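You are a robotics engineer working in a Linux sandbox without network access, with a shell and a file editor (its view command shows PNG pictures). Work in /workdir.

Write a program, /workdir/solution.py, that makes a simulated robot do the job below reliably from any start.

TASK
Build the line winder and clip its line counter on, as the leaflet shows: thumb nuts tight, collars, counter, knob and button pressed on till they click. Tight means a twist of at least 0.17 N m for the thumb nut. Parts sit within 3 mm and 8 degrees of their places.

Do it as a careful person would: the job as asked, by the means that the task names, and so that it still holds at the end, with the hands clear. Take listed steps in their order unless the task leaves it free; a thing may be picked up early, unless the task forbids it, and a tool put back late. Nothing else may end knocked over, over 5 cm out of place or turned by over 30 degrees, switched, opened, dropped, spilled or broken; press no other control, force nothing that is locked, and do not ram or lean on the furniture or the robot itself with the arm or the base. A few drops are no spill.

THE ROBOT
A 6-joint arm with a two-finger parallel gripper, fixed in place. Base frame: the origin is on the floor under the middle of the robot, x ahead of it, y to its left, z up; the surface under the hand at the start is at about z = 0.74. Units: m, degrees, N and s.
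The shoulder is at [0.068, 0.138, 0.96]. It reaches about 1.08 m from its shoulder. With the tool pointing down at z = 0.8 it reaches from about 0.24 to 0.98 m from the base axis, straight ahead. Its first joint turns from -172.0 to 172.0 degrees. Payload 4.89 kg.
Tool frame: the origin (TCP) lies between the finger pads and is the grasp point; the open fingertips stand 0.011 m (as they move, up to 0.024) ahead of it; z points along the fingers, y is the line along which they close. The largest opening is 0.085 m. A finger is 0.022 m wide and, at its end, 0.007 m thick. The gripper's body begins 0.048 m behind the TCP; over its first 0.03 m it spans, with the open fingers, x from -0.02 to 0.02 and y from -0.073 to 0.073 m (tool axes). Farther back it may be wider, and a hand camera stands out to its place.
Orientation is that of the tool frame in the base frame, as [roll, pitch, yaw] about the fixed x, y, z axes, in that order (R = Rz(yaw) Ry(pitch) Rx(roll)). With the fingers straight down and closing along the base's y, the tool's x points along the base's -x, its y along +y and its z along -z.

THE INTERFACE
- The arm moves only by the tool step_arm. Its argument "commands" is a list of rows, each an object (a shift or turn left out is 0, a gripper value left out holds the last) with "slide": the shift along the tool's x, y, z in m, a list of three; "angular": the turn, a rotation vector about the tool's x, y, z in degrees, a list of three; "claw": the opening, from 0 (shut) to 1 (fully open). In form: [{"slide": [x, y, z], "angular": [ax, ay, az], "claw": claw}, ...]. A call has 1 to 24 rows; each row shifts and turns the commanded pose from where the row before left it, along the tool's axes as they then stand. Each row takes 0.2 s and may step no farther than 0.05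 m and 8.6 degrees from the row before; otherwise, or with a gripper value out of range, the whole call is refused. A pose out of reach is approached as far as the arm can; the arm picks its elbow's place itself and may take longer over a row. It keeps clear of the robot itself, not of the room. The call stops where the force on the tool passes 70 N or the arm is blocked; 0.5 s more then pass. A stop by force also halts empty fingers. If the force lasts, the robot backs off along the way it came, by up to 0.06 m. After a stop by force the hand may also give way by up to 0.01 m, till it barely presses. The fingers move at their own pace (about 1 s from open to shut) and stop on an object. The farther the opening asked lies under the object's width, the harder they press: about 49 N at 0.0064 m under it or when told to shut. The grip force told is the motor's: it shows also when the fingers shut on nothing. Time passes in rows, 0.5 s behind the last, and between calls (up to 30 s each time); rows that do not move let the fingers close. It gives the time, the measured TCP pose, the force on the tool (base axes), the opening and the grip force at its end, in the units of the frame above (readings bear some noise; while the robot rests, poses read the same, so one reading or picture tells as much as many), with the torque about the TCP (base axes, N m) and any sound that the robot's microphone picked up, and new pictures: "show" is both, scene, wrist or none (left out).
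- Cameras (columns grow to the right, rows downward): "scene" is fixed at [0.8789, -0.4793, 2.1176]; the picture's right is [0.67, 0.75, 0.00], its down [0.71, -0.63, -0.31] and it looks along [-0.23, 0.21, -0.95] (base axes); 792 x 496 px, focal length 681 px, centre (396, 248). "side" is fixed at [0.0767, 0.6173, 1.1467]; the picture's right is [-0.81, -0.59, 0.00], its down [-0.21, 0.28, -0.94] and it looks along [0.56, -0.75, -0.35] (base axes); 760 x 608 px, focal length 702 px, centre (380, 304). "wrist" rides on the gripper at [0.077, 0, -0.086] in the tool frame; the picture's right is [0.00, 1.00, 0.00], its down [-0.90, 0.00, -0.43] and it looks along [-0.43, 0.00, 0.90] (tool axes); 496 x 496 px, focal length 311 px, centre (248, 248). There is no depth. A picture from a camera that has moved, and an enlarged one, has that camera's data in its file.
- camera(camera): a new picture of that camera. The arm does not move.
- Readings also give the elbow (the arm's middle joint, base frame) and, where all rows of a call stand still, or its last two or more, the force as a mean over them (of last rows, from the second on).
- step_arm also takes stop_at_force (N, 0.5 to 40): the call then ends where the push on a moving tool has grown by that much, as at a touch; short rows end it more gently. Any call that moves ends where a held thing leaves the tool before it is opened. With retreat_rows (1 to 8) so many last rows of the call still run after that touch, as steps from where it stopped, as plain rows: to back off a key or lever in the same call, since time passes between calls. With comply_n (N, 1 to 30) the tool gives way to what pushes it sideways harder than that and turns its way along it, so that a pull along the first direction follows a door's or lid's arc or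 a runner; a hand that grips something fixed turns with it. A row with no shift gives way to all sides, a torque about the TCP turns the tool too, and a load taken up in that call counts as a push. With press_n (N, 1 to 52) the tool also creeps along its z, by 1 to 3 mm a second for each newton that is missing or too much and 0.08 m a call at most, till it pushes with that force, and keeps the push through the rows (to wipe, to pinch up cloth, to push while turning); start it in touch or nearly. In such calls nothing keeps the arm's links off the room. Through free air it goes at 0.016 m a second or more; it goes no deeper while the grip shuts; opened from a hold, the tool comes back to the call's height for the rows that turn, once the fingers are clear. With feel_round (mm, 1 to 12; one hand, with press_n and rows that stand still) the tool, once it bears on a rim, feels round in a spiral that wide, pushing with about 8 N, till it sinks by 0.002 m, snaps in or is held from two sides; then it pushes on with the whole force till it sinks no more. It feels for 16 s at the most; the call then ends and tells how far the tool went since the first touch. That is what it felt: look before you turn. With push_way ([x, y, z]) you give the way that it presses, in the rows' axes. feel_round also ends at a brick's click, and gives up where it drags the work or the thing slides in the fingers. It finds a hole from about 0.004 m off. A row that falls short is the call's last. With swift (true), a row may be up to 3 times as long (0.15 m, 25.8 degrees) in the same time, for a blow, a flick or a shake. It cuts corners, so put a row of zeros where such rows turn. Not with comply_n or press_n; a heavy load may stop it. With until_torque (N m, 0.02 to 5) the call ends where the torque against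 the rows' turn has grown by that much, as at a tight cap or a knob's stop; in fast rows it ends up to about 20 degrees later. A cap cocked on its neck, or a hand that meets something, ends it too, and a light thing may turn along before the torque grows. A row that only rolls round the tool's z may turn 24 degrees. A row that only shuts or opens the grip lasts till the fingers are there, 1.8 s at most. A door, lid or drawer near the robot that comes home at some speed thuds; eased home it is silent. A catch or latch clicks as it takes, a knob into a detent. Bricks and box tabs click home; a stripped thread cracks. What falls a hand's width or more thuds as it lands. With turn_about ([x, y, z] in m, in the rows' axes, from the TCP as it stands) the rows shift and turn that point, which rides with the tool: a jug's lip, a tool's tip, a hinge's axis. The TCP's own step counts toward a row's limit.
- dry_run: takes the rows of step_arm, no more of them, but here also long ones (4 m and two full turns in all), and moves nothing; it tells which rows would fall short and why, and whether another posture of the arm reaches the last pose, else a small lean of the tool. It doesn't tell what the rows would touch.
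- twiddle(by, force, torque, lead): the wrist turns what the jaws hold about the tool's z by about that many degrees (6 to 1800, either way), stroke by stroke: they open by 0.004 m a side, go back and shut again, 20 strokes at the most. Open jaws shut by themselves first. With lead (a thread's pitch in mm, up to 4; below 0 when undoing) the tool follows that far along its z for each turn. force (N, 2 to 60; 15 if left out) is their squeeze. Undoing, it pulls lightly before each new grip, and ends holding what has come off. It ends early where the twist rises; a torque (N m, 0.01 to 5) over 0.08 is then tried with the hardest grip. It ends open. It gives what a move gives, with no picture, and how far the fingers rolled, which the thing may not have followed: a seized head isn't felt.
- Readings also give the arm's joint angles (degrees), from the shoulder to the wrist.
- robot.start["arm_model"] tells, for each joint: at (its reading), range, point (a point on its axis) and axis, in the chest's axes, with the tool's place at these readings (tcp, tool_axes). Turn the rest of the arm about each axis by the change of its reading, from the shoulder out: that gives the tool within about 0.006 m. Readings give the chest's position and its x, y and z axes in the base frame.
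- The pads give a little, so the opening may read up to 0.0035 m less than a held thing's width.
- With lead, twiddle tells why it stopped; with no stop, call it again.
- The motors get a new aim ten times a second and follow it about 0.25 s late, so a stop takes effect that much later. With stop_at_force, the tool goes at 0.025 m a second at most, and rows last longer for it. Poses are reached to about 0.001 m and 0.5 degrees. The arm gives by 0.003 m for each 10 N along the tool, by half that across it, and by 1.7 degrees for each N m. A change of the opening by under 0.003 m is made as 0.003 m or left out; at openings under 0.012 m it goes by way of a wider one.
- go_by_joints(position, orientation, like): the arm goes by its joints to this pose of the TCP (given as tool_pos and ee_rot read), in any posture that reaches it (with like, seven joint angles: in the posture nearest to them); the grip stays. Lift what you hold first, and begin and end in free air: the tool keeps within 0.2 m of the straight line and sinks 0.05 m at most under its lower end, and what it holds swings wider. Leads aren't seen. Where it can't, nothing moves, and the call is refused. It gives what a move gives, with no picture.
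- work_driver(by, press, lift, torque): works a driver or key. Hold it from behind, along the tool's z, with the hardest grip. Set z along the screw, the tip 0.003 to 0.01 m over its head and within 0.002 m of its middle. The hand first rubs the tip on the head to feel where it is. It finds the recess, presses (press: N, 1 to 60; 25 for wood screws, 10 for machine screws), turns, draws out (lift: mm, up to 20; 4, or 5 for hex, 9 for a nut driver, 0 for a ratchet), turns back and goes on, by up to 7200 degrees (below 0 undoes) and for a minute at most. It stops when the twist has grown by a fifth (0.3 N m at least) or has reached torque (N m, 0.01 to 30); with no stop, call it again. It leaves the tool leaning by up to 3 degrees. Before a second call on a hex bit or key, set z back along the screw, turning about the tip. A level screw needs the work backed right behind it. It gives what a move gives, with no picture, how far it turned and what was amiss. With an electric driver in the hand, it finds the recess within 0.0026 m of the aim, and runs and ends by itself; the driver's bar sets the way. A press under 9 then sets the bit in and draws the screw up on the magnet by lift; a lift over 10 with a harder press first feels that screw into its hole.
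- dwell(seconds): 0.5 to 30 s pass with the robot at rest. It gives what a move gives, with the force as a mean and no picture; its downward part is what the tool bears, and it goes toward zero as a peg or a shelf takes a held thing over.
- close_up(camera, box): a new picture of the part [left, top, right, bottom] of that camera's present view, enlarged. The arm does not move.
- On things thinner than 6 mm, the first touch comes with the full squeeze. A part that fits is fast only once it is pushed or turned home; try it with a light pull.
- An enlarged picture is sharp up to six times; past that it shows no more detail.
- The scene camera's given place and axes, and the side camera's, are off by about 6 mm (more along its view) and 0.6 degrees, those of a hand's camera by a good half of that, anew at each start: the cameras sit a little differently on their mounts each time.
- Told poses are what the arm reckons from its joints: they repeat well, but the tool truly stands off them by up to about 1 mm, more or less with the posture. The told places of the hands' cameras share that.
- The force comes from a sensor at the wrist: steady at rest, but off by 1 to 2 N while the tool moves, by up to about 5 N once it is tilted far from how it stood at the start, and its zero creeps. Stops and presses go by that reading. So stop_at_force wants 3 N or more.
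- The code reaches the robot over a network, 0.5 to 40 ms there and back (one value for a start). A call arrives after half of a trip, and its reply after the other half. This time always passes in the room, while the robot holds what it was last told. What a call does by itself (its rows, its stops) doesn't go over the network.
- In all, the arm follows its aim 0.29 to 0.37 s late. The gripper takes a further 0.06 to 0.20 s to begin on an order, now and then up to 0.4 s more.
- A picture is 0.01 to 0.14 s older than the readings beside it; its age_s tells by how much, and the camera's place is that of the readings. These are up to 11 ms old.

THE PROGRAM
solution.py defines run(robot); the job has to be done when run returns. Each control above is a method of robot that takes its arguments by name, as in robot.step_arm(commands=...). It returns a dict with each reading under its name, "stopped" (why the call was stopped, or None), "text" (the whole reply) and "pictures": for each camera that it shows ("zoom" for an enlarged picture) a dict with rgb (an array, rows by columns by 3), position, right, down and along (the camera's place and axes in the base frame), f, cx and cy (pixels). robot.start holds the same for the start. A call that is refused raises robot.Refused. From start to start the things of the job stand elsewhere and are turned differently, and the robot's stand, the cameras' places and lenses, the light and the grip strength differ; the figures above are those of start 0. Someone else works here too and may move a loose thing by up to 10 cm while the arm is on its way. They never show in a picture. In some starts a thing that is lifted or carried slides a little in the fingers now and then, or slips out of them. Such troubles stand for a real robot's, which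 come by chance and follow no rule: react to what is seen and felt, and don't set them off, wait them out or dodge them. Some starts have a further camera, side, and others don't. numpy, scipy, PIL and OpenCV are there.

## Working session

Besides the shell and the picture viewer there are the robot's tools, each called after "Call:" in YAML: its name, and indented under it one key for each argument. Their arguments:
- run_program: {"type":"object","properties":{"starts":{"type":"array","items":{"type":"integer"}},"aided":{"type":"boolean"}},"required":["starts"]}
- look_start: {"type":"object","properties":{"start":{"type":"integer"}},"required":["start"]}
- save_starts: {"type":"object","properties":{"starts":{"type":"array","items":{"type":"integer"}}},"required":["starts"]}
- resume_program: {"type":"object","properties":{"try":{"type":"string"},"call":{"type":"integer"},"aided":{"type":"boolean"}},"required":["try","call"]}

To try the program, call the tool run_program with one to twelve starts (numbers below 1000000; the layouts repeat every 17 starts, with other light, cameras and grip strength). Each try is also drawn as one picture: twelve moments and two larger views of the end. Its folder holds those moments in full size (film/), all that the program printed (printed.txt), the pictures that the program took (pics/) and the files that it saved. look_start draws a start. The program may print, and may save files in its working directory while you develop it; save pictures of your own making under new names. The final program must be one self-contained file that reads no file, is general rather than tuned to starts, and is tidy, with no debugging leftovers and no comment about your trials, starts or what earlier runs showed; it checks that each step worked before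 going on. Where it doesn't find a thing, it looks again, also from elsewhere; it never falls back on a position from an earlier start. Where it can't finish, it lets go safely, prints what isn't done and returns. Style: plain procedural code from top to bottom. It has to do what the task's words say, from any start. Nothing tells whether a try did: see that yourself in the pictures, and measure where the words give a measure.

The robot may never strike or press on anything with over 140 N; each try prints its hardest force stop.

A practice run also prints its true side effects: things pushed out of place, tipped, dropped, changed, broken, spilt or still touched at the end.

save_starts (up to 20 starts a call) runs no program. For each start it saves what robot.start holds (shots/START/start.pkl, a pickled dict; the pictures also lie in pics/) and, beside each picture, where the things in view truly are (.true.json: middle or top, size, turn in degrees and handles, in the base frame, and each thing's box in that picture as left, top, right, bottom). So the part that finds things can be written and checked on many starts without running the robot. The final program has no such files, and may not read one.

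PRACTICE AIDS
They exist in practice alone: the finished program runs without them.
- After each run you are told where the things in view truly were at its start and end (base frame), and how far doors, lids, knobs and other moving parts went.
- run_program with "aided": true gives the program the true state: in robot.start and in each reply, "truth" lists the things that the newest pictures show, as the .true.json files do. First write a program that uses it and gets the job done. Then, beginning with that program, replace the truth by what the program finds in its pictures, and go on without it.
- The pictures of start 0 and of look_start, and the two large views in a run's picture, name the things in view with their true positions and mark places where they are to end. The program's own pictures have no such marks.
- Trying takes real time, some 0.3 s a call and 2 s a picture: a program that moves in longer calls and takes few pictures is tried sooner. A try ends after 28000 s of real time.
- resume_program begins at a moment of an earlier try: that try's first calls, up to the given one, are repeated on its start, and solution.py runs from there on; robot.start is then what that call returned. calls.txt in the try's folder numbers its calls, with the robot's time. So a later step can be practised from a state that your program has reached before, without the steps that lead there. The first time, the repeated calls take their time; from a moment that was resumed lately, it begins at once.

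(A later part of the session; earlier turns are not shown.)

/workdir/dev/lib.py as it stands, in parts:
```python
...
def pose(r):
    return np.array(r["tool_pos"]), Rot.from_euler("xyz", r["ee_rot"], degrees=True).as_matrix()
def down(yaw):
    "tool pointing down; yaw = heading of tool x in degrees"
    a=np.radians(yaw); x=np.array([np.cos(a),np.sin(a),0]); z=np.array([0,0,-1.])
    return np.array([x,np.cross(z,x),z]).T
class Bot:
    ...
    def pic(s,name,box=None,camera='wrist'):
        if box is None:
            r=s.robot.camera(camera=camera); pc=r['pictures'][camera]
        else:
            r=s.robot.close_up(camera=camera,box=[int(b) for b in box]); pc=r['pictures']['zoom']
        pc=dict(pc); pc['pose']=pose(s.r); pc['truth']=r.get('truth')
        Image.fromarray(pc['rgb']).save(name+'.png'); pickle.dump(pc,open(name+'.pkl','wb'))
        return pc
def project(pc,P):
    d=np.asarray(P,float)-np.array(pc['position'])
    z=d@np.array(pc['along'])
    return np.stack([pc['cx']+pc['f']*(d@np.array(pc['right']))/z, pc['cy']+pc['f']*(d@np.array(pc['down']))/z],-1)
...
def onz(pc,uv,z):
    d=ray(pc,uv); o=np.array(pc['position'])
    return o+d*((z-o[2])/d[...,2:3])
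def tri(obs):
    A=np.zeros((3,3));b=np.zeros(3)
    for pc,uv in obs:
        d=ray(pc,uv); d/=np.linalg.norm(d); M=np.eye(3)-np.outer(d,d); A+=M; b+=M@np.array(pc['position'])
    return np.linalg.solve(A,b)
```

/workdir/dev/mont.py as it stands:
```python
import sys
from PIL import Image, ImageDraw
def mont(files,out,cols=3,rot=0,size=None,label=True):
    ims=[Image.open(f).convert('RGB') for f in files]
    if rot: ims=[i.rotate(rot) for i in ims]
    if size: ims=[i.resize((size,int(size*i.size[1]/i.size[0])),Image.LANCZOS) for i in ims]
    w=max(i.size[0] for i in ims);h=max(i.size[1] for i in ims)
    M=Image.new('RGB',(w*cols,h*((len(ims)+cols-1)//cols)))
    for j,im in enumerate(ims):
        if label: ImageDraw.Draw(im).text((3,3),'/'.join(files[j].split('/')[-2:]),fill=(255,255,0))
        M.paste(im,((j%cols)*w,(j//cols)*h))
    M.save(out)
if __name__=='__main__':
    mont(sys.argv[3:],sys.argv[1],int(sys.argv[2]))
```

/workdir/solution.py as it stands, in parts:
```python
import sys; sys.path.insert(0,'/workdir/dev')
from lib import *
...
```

View /workdir/m0.png

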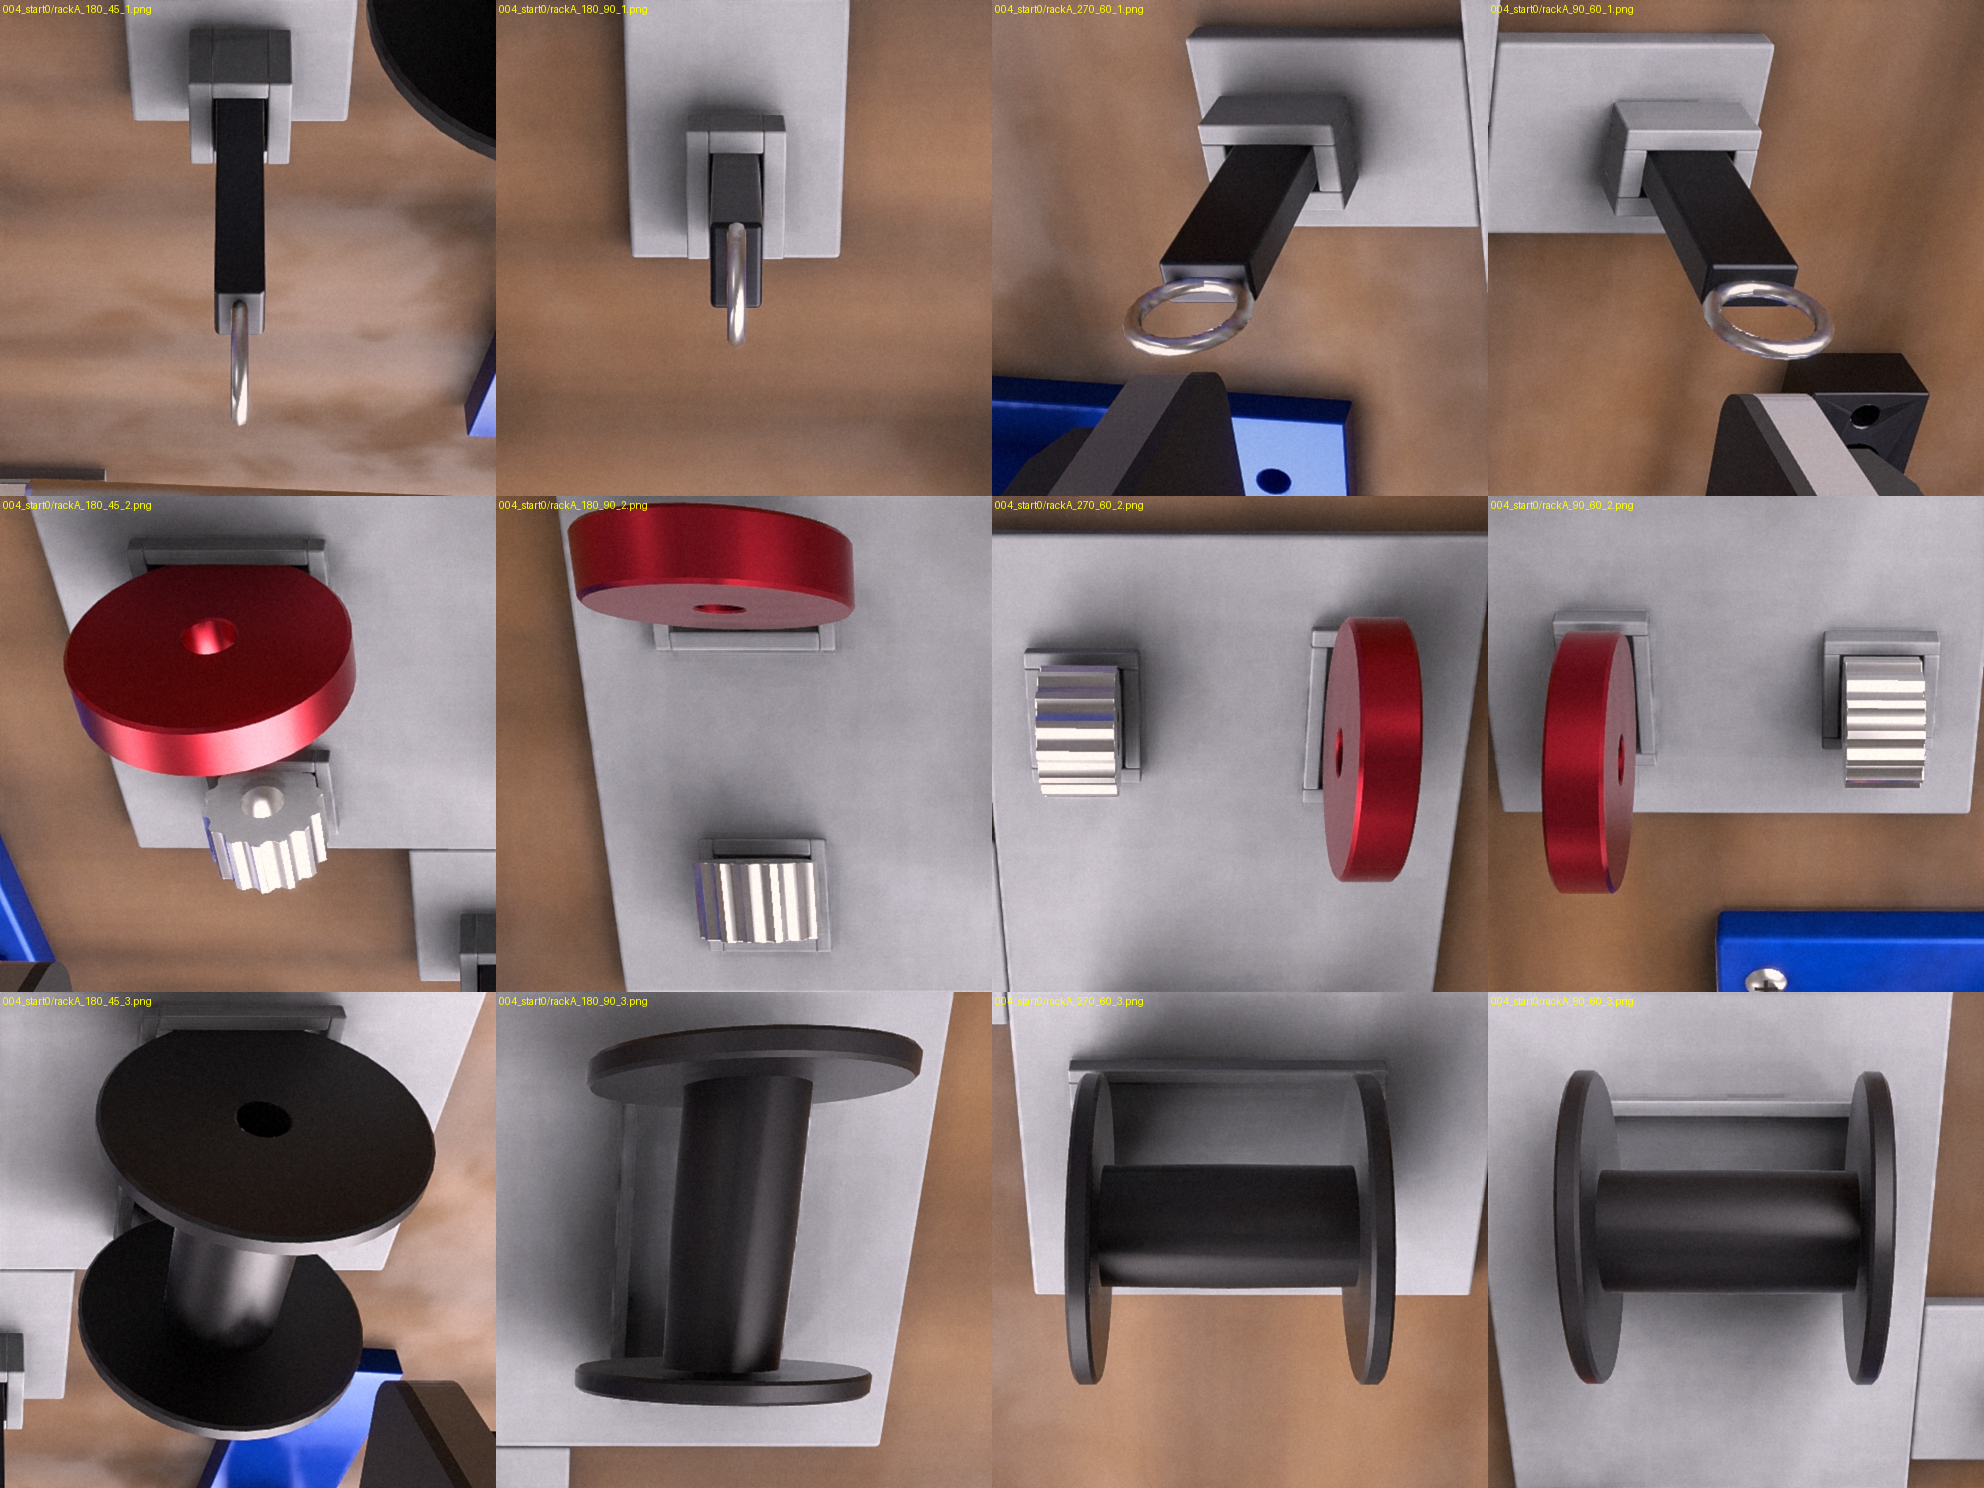

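View /workdir/m1.png

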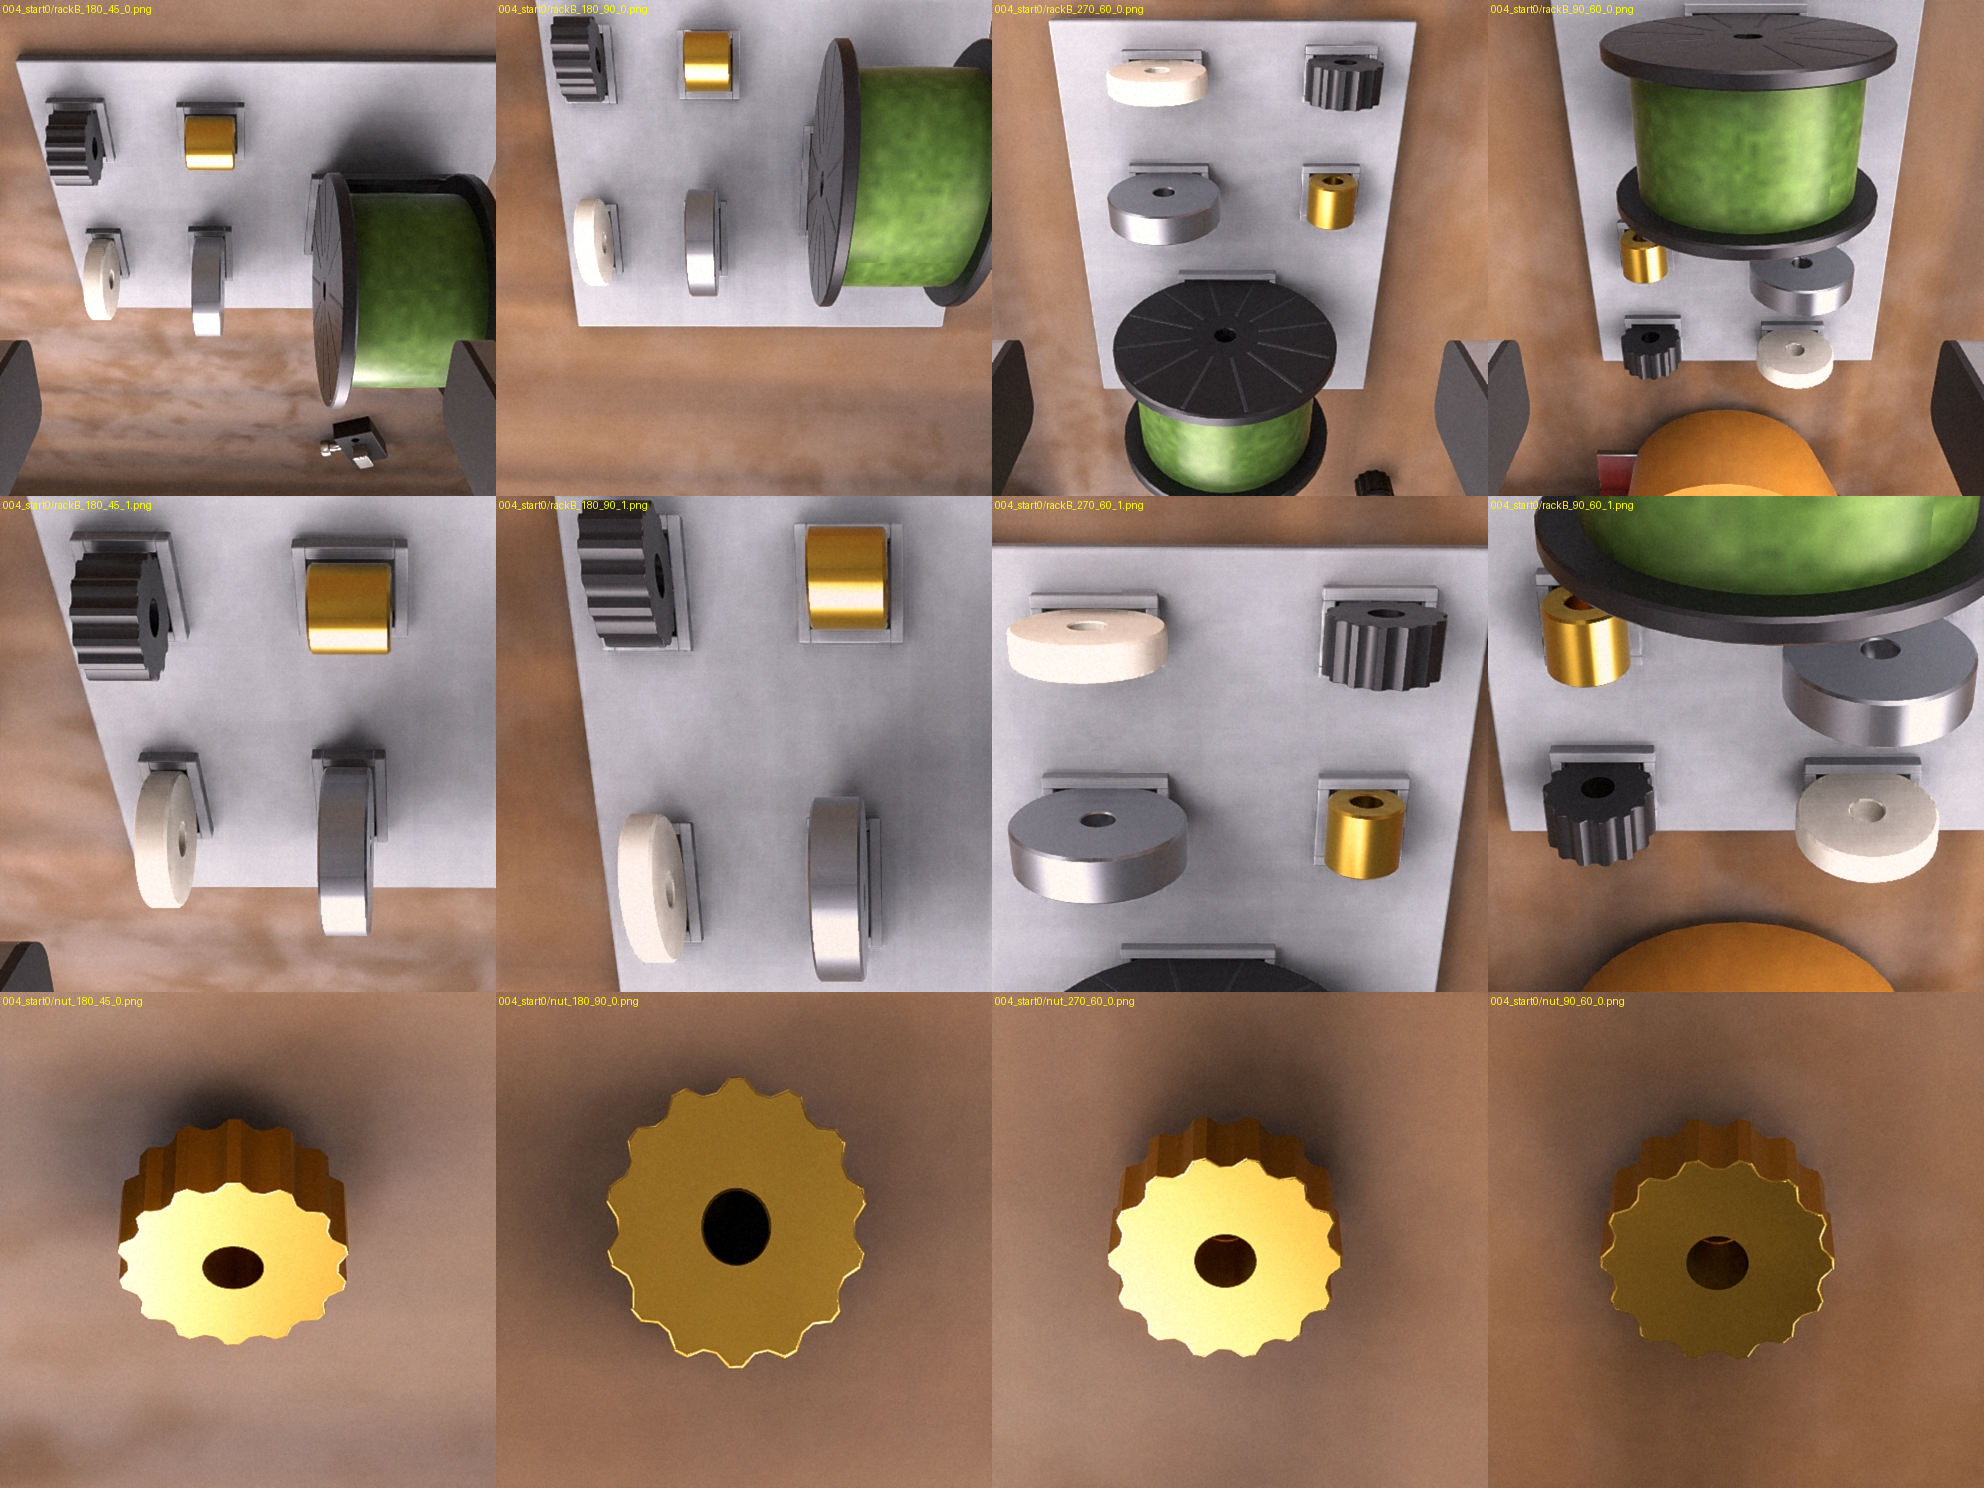

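```bash
cd /workdir; cat > dev/t1.py <<'EOF'
import sys,json; sys.path.insert(0,'/workdir/dev')
from lib import *
from scipy.optimize import least_squares
np.set_printoptions(suppress=True,precision=4,linewidth=150)
L=lambda n: pickle.load(open(f'/workdir/runs/004_start0/{n}.pkl','rb'))
V=['180_45','180_90','270_60','90_60']
def O(obj,k,**kw):
    return [(L(f'{obj}_{V["abcd".index(c)]}_{k}'),(u%496,v%496)) for c,(u,v) in kw.items()]
pts=dict(knobpin=O('base',0,b=(919,175),d=(1791,112),c=(1202,417)),
btnpin=O('base',0,b=(848,175),d=(1786,192),c=(1199,374),a=(345,339)),
bp1=O('base',0,b=(853,251),d=(1881,178)),bp2=O('base',0,b=(894,251),d=(1891,125)),
sf=O('base',0,b=(744,86),a=(250,232),d=(1699,250),c=(1274,254)),
sb=O('base',0,b=(744,250),d=(1867,250),c=(1109,254),a=(249,333)),
rl=O('base',0,a=(164,192),b=(662,13),d=(1653,312),c=(1337,190)),
fl=O('base',0,a=(470,131),d=(1588,41)),br=O('base',0,b=(539,269),d=(1856,402)),
m1=O('base',0,b=(806,127),d=(1737,218)),m2=O('base',0,b=(955,127),d=(1736,60)),m3=O('base',0,b=(808,286),d=(1919,218)),m4=O('base',0,b=(923,286),d=(1955,61)),
shaft=O('base',0,a=(412,171),d=(1580,134),c=(1353,365)),
sock=O('base',0,a=(295,175),d=(1632,213),c=(1332,285)),
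screwFL=O('base',0,a=(447,148),d=(1607,59)),screwR=O('base',0,a=(15,222),b=(515,101),d=(1719,395)),screwBR=O('base',0,b=(550,259),d=(1845,395)),screwB=O('base',0,b=(783,262),c=(1103,278)),
uh1=O('up',0,a=(416,567),b=(899,542),c=(1361,823),d=(1582,555)),uh2=O('up',0,b=(847,862),c=(1091,803),d=(1908,587)),
utip=O('up',0,a=(28,775),b=(518,677),c=(1260,567),d=(1714,935)),
rh1=O('rail',0,a=(95,1146),b=(594,1041),c=(1135,1341),d=(1861,1106)),rh2=O('rail',0,a=(365,1310),b=(864,1293),c=(1362,1106),d=(1634,1340)),
rp1=O('rail',0,a=(208,1240),b=(702,1143),c=(1207,1283),d=(1768,1217)),
nut=O('nut',0,a=(233,1267),b=(736,1226),c=(1225,1260),d=(1717,1262)),
bh1=O('block',0,a=(143,1264),b=(620,1238),c=(1217,1161),d=(1733,1333)),bh2=O('block',0,a=(345,1264),b=(846,1239),c=(1217,1335),d=(1733,1158)),
sh1=O('shoe',0,a=(243,638),c=(1353,731),d=(1609,721)),sh2=O('shoe',0,c=(1161,807),d=(1806,642)),
)
def cal(pc,x):
    p,R=pc['pose']; C=np.array([pc['right'],pc['down'],pc['along']]).T
    C2=C@Rot.from_rotvec(x[3:]).as_matrix()
    return dict(pc,position=np.array(pc['position'])+C@x[:3],right=C2[:,0],down=C2[:,1],along=C2[:,2])
def res(x):
    o=[]
    for n,ob in pts.items():
        ob=[(cal(pc,x),uv) for pc,uv in ob]; P=tri(ob)
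        for pc,uv in ob: o+=list((project(pc,P)-uv)/pc['f']*250)
    return np.array(o)
s=least_squares(res,np.zeros(6),loss='soft_l1',f_scale=.3,x_scale=.001); print(s.x, np.std(res(s.x*0)),np.std(res(s.x)))
for n,ob in pts.items():
    ob=[(cal(pc,s.x),uv) for pc,uv in ob]; P=tri(ob); print(n,P,np.round([np.linalg.norm(project(pc,P)-uv)/pc['f']*250 for pc,uv in ob],2))
print(onz(cal(L('base_90_60_0'),s.x),(1665-1488,412),.777),onz(cal(L('base_90_60_0'),s.x),(1642-1488,402),.748))
pc=L('nut_180_90_0'); p,R=pc['pose']; print({k:v for k,v in pc.items() if k not in('rgb','truth')}); print(R.T@(pc['position']-p), R.T@pc['along'])
EOF
python3 dev/t1.py
```

```text
[-0.0002  0.0011 -0.003  -0.0035  0.0038 -0.0027] 15.01380313271553 15.007610052985367
knobpin [0.5859 0.0438 0.8194] [0.5  0.2  0.25]
btnpin [0.5862 0.0035 0.8172] [0.81 0.43 0.7  0.41]
bp1 [0.6327 0.0115 0.8172] [0.03 0.04]
bp2 [0.6327 0.0376 0.8176] [0.1  0.13]
sf [ 0.5367 -0.0582  0.7692] [1.04 0.21 0.73 0.18]
sb [ 0.6477 -0.058   0.7695] [1.15 0.86 0.2  0.41]
rl [ 0.5009 -0.1071  0.7746] [0.45 0.26 0.41 0.26]
fl [0.4764 0.0673 0.7495] [0.59 0.61]
br [ 0.6695 -0.229   0.7491] [0.42 0.35]
m1 [ 0.5613 -0.0207  0.7968] [0.03 0.04]
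m2 [0.5608 0.0642 0.8086] [0.21 0.2 ]
m3 [ 0.6599 -0.0142  0.8094] [0.03 0.05]
m4 [0.659  0.0643 0.8105] [0.25 0.38]
shaft [0.4767 0.0246 0.7884] [0.35 0.28 0.22]
sock [ 0.494  -0.0321  0.7675] [0.48 0.46 0.22]
screwFL [0.4865 0.0576 0.7507] [0.11 0.1 ]
screwR [ 0.5456 -0.2181  0.7507] [0.33 0.64 0.36]
screwBR [ 0.6584 -0.216   0.7528] [0.55 0.48]
screwB [ 0.662  -0.0261  0.7509] [0.1  0.09]
uh1 [0.5785 0.2662 0.7477] [0.24 0.1  0.15 0.18]
uh2 [0.6898 0.2566 0.7478] [0.07 0.03 0.07]
utip [0.6234 0.143  0.7986] [0.73 0.38 0.61 0.53]
rh1 [ 0.4382 -0.4837  0.7757] [73.55 75.97 50.87 85.93]
rh2 [ 0.4286 -0.4776  0.7982] [44.17 87.89 90.64 21.32]
rp1 [ 0.4421 -0.4806  0.76  ] [13.8  22.11 17.43 16.55]
nut [ 0.642  -0.3007  0.7541] [0.22 0.25 0.13 0.25]
bh1 [0.6097 0.0974 0.7534] [0.12 0.19 0.35 0.33]
bh2 [0.6097 0.1235 0.7534] [0.09 0.24 0.26 0.32]
sh1 [ 0.8282 -0.4063  0.7512] [0.16 0.21 0.08]
sh2 [ 0.8536 -0.3946  0.7513] [0.07 0.02]
[ 0.502  -0.2096  0.777 ] [ 0.475  -0.2315  0.748 ]
{'position': array([ 0.6417, -0.3005,  0.9453]), 'right': array([0.0016, 1.    , 0.0017]), 'down': array([ 0.8999, -0.0021,  0.4363]), 'along': array([ 0.4363,  0.0009, -0.8999]), 'f': 1836.4, 'cx': 248.0, 'cy': 1127.8, 'age_s': 0.032, 'pose': (array([ 0.7184, -0.3018,  0.8608]), array([[-1.    ,  0.0017,  0.007 ],
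       [ 0.0017,  1.    ,  0.0017],
       [-0.007 ,  0.0017, -1.    ]]))}
[ 0.0761  0.0013 -0.085 ] [-0.43    0.0001  0.9029]
```

```bash
cd /workdir; cat > solution.py <<'EOF'
import sys; sys.path.insert(0,'/workdir/dev')
from lib import *
np.set_printoptions(suppress=True,precision=2,linewidth=150)
def run(robot):
    b=Bot(robot)
    cp,cR=pose(b.r); cmd=[cp,cR]
    def mv(p,R=None,claw=None,n=None,tag='',**kw):
        p=np.array(p,float); p0,R0=cmd
        R=R0 if R is None else R
        rv = Rot.from_matrix(R0.T @ R).as_rotvec()
        n = n or int(max(1, np.ceil(np.linalg.norm(p - p0) / 0.045), np.ceil(np.degrees(np.linalg.norm(rv)) / 8)))
        rows=[dict(slide=list(map(float,(R0 @ Rot.from_rotvec(rv * i / n).as_matrix()).T@(p-p0)/n)),angular=list(map(float,np.degrees(rv)/n))) for i in range(n)]
        if claw is not None:
            for r in rows: r['claw']=claw
        b.r=robot.step_arm(commands=rows,**kw); cmd[:]=p,R
        rep(tag)
    def rep(tag):
        q,Q=pose(b.r)
        print(tag,b.r['time'],(q-cmd[0])*1000,np.degrees(Rot.from_matrix(Q@cmd[1].T).as_rotvec()),b.r['stopped'],b.r['force'],b.r['grip_width'])
    mv([0.45,-0.1,0.95],down(150),tag='big')
    b.r=robot.dwell(seconds=1); rep('dwell')
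    mv(cmd[0],tag='zero')
    for k in range(4): mv(cmd[0]+[0.0003,0,0],tag='x+.3')
    for k in range(3): mv(cmd[0]+[0,0,-0.001],tag='z-1')
    for k in range(3): mv(cmd[0],down(150+0.3*(k+1)),tag='yaw+.3')
    for k in range(6): mv([0.45+0.05*(k%2),-0.1+0.02*k,0.95],down(180-10*k),tag='big')
    sd=robot.start['pictures']['side']
    c=np.array(sd['position'])+0.62*np.array(sd['along']); c[2]=0.93
    az=np.degrees(np.arctan2(sd['along'][1],sd['along'][0]))%360
    mv(c,down(az-180),tag='side')
    for cl in [1,0.65,0.4,0.28,0.1,0]:
        mv(c,claw=cl,tag='claw')
        u,v=project(sd,c+[0,0,0.06]); b.pic(f'g{cl}',[u-125,v-100,u+125,v+100],'side'); b.pic(f'w{cl}')
    mv(c,down(az-90),claw=0.3,tag='side')
    u,v=project(sd,c+[0,0,0.06]); b.pic(f'gs',[u-125,v-100,u+125,v+100],'side')
    u,v=project(sd,c+[0,0,0.13]); b.pic(f'gs2',[u-250,0,u+250,400],'side')
    mv([0.40,0.0,0.80],down(180),tag='t')
    for cl in [1,0.65,0.28,0]:
        mv([0.40,0.0,0.78],claw=cl); mv([0.40,0.0,0.745],stop_at_force=4,n=18,tag='touch'); print(b.r['tool_pos'],b.r['text'][:150].replace('\n',';'))
        cmd[:]=pose(b.r)
        mv([0.40,0.0,0.78],down(180),tag='up')
EOF
```

```text
(no output)
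```

Call:
run_program:
  starts: [0]

```text
start 0: the program ran to its end; ended at 56 s after 54 calls; force stops 0; side effects: none; picture: runs/005_start0/film.png
truly, at the start (base frame, m): axle upright middle [0.629, 0.211, 0.777], turned 85.0 degrees; brake hub middle [0.654, -0.496, 0.768], turned 0.0 degrees; felt washer middle [0.654, -0.544, 0.764], turned 0.0 degrees; braid spool middle [0.63, -0.422, 0.79], turned 0.0 degrees; brass spacer middle [0.586, -0.493, 0.756], turned 0.0 degrees; drive disc middle [0.456, 0.135, 0.769], turned -90.0 degrees; empty take-up spool middle [0.486, 0.228, 0.773], turned -90.0 degrees; counter rail middle [0.44, -0.479, 0.752], turned -130.0 degrees; counter shoe middle [0.844, -0.407, 0.751], turned 25.0 degrees; line guide middle [0.562, 0.182, 0.779], turned -90.0 degrees; tool block middle [0.609, 0.11, 0.747], turned -90.0 degrees; axle collar middle [0.586, -0.543, 0.759], turned 0.0 degrees; shaft collar middle [0.508, 0.135, 0.757], turned -90.0 degrees; clip-on line counter middle [0.367, -0.263, 0.758], turned 121.0 degrees; thumb nut middle [0.365, 0.154, 0.747], turned -165.0 degrees; thumb nut middle [0.642, -0.301, 0.747], turned -132.0 degrees
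truly, at the end (base frame, m): axle upright middle [0.629, 0.211, 0.777], turned 85.0 degrees; brake hub middle [0.654, -0.496, 0.768], turned 0.0 degrees; felt washer middle [0.654, -0.544, 0.764], turned 0.0 degrees; braid spool middle [0.63, -0.422, 0.79], turned 0.0 degrees; brass spacer middle [0.586, -0.493, 0.756], turned 0.0 degrees; drive disc middle [0.456, 0.135, 0.769], turned -90.0 degrees; empty take-up spool middle [0.486, 0.228, 0.773], turned -90.0 degrees; counter rail middle [0.44, -0.479, 0.752], turned -130.0 degrees; counter shoe middle [0.844, -0.407, 0.751], turned 25.0 degrees; line guide middle [0.562, 0.182, 0.779], turned -90.0 degrees; tool block middle [0.609, 0.11, 0.747], turned -90.0 degrees; axle collar middle [0.586, -0.543, 0.759], turned 0.0 degrees; shaft collar middle [0.508, 0.135, 0.757], turned -90.0 degrees; clip-on line counter middle [0.367, -0.263, 0.758], turned 121.0 degrees; thumb nut middle [0.365, 0.154, 0.747], turned -165.0 degrees; thumb nut middle [0.642, -0.301, 0.747], turned -132.0 degrees
 -0.2] 0.0346
claw 26.0 [-0.19  0.44  0.2 ] [0.08 0.06 0.06] None [0.6, -1.0, 0.2] 0.0243
claw 27.6 [-0.19  0.44  0.2 ] [0.08 0.06 0.06] None [0.3, -0.9, 0.0] 0.009
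claw 29.2 [-0.19  0.44  0.2 ] [0.08 0.06 0.06] None [0.7, -0.9, 0.1] 0.0
side 32.6 [-0.29  0.54  0.1 ] [-0.06  0.08  0.06] None [-0.3, -0.5, 0.1] 0.0259
t 34.7 [-0.3  0.3  0. ] [ 0.2 -0.1  0.1] None [1.0, -0.3, -0.6] 0.0259
 36.1 [-0.2  0.4  0.7] [0.2 0.  0.1] None [0.7, -0.2, -0.2] 0.0794
touch 40.1 [0.5 0.1 5.9] [0.1 0.  0.1] stopped in row 18: the force on the tool changed by as much as was asked; the commanded pose now lies on the row's line, as far along as the tool got [-0.5, 0.3, 2.1] 0.0851
[0.4005, 0.0001, 0.7509] time: 40.1;tool_pos: [0.4005, 0.0001, 0.7509];ee_rot: [179.9, 0.0, -179.9];force: [-0.5, 0.3, 2.1];ft_torque: [-0.02, 0.04, -0.04];grip_width: 0.0851;
up 40.9 [-0.8  0.7  0.1] [0.2 0.  0.1] None [0.0, -0.5, -0.5] 0.0851
 42.3 [-0.7  0.7  0.2] [0.2 0.  0.1] None [0.1, -0.7, -0.6] 0.055
touch 45.4 [-0.2  0.2 15.4] [0.1 0.  0.1] stopped in row 13: the force on the tool changed by as much as was asked; the commanded pose now lies on the row's line, as far along as the tool got [0.1, -0.5, 0.7] 0.055
[0.3998, 0.0002, 0.7604] time: 45.4;tool_pos: [0.3998, 0.0002, 0.7604];ee_rot: [179.9, 0.0, -179.9];force: [0.1, -0.5, 0.7];ft_torque: [0.07, 0.01, -0.01];grip_width: 0.055;gr
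up 46.2 [-0.4  0.5 -0.2] [-0.2  0.1 -0.3] None [0.1, 0.2, -0.6] 0.055
 47.5 [-0.4  0.4 -0.2] [-0.3  0.1 -0.3] None [0.1, 0.0, -0.4] 0.0243
touch 50.2 [ 0.   0.1 19.1] [-0.2  0.1 -0.3] stopped in row 11: the force on the tool changed by as much as was asked; the commanded pose now lies on the row's line, as far along as the tool got [0.9, -0.3, 0.4] 0.0243
[0.4, 0.0001, 0.7641] time: 50.2;tool_pos: [0.4, 0.0001, 0.7641];ee_rot: [-179.8, -0.1, 179.7];force: [0.9, -0.3, 0.4];ft_torque: [0.03, 0.12, 0.0];grip_width: 0.0243;grasp
up 51.0 [-0.4 -0.1  0.1] [ 0.2 -0.2  0.2] None [0.3, 0.5, -0.9] 0.0243
 52.1 [-0.4 -0.1  0.1] [ 0.1 -0.2  0.2] None [0.4, 0.4, -0.8] 0.0
touch 54.9 [ 0.3 -0.2 19.1] [ 0.2 -0.2  0.2] stopped in row 11: the force on the tool changed by as much as was asked; the commanded pose now lies on the row's line, as far along as the tool got [0.6, 0.2, 0.0] 0.0
[0.4003, -0.0002, 0.7641] time: 54.9;tool_pos: [0.4003, -0.0002, 0.7641];ee_rot: [179.8, 0.2, -179.8];force: [0.6, 0.2, 0.0];ft_torque: [-0.04, 0.09, -0.01];grip_width: 0.0;gra
up 55.7 [-0.5  0.2  0.1] [-0.2  0.1  0.1] None [0.1, -0.2, -0.6] 0.0
```

```bash
cd /workdir; R=runs/005_start0; head -24 $R/printed.txt; python3 -c "
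import sys; sys.path.insert(0,'dev')
from mont import mont
R='$R'
mont([f'{R}/{n}.png' for n in 'g1 g0.65 g0.28 g0 gs gs2 w1 w0.4 w0'.split()],'m0.png',3,size=560)"
```

```text
big 2.0 [ 0.   0.5 -0.2] [-0.05 -0.09 -0.  ] None [0.7, -0.2, 0.2] 0.0851
dwell 3.5 [-0.1  0.6 -0.3] [-0.  0.  0.] None [0.4, -0.2, 0.3] 0.0851
zero 4.3 [-0.1  0.6 -0.3] [ 0.09 -0.05 -0.  ] None [0.6, -0.3, 0.4] 0.0851
x+.3 5.1 [-0.  -0.1 -0.1] [ 0.09 -0.05 -0.  ] None [0.4, -0.4, 0.0] 0.0851
x+.3 5.9 [-0.3 -0.1 -0.1] [ 0.09 -0.05 -0.  ] None [0.6, -0.3, 0.1] 0.0851
x+.3 6.7 [ 0.2  0.7 -0.2] [-0.  0.  0.] None [0.3, -0.4, 0.3] 0.0851
x+.3 7.5 [-0.1  0.7 -0.2] [ 0.09 -0.05 -0.  ] None [0.0, -0.6, 0.2] 0.0851
z-1 8.2 [ 0.7  0.  -0.1] [-0.  0.  0.] None [0.3, 0.0, 0.1] 0.0851
z-1 9.0 [ 0.7 -0.2 -0.1] [-0.  0.  0.] None [0.1, -0.2, -0.1] 0.0851
z-1 9.8 [ 0.7 -0.1 -0.2] [-0.  0.  0.] None [0.5, 0.0, 0.5] 0.0851
yaw+.3 10.6 [ 0.6 -0.1 -0.2] [ 0.09 -0.05  0.2 ] None [0.3, 0.0, 0.2] 0.0851
yaw+.3 11.4 [ 0.6 -0.1 -0.3] [ 0.09 -0.05 -0.1 ] None [0.0, 0.0, 0.4] 0.0851
yaw+.3 12.2 [ 0.6 -0.1 -0.2] [ 0.09 -0.05  0.1 ] None [-0.1, 0.0, 0.0] 0.0851
big 13.6 [ 0.4  0.2 -0.1] [ 0.1 -0.   0. ] None [0.2, 0.0, -0.1] 0.0851
big 14.5 [0.5 0.6 0.4] [-0.05  0.31  0.  ] None [-0.2, 0.3, -0.5] 0.0851
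big 15.7 [0.2 0.4 0.1] [-0.03 -0.09 -0.1 ] None [0.3, 0.0, 0.1] 0.0851
big 16.7 [-0.1  0.7  0.2] [-0.16  0.32 -0.1 ] None [-0.3, -0.3, -0.8] 0.0851
big 17.6 [-0.1  0.5 -0.1] [-0.06 -0.08 -0.1 ] None [-0.1, -0.4, -0.1] 0.0851
big 18.6 [0.3 1.  0.3] [-0.19  0.23  0.2 ] None [-0.3, -1.0, -0.2] 0.0851
side 20.2 [-0.09  0.54  0.2 ] [-0.06  0.08  0.06] None [0.4, -0.8, -0.1] 0.0851
claw 20.9 [-0.29  0.54  0.2 ] [0.08 0.06 0.06] None [0.6, -1.0, 0.2] 0.0851
claw 22.8 [-0.19  0.44  0.2 ] [0.08 0.06 0.06] None [0.5, -1.0, 0.0] 0.055
claw 24.4 [-0.19  0.44  0.2 ] [0.08 0.06 0.06] None [0.3, -0.9, -0.2] 0.0346
claw 26.0 [-0.19  0.44  0.2 ] [0.08 0.06 0.06] None [0.6, -1.0, 0.2] 0.0243
```

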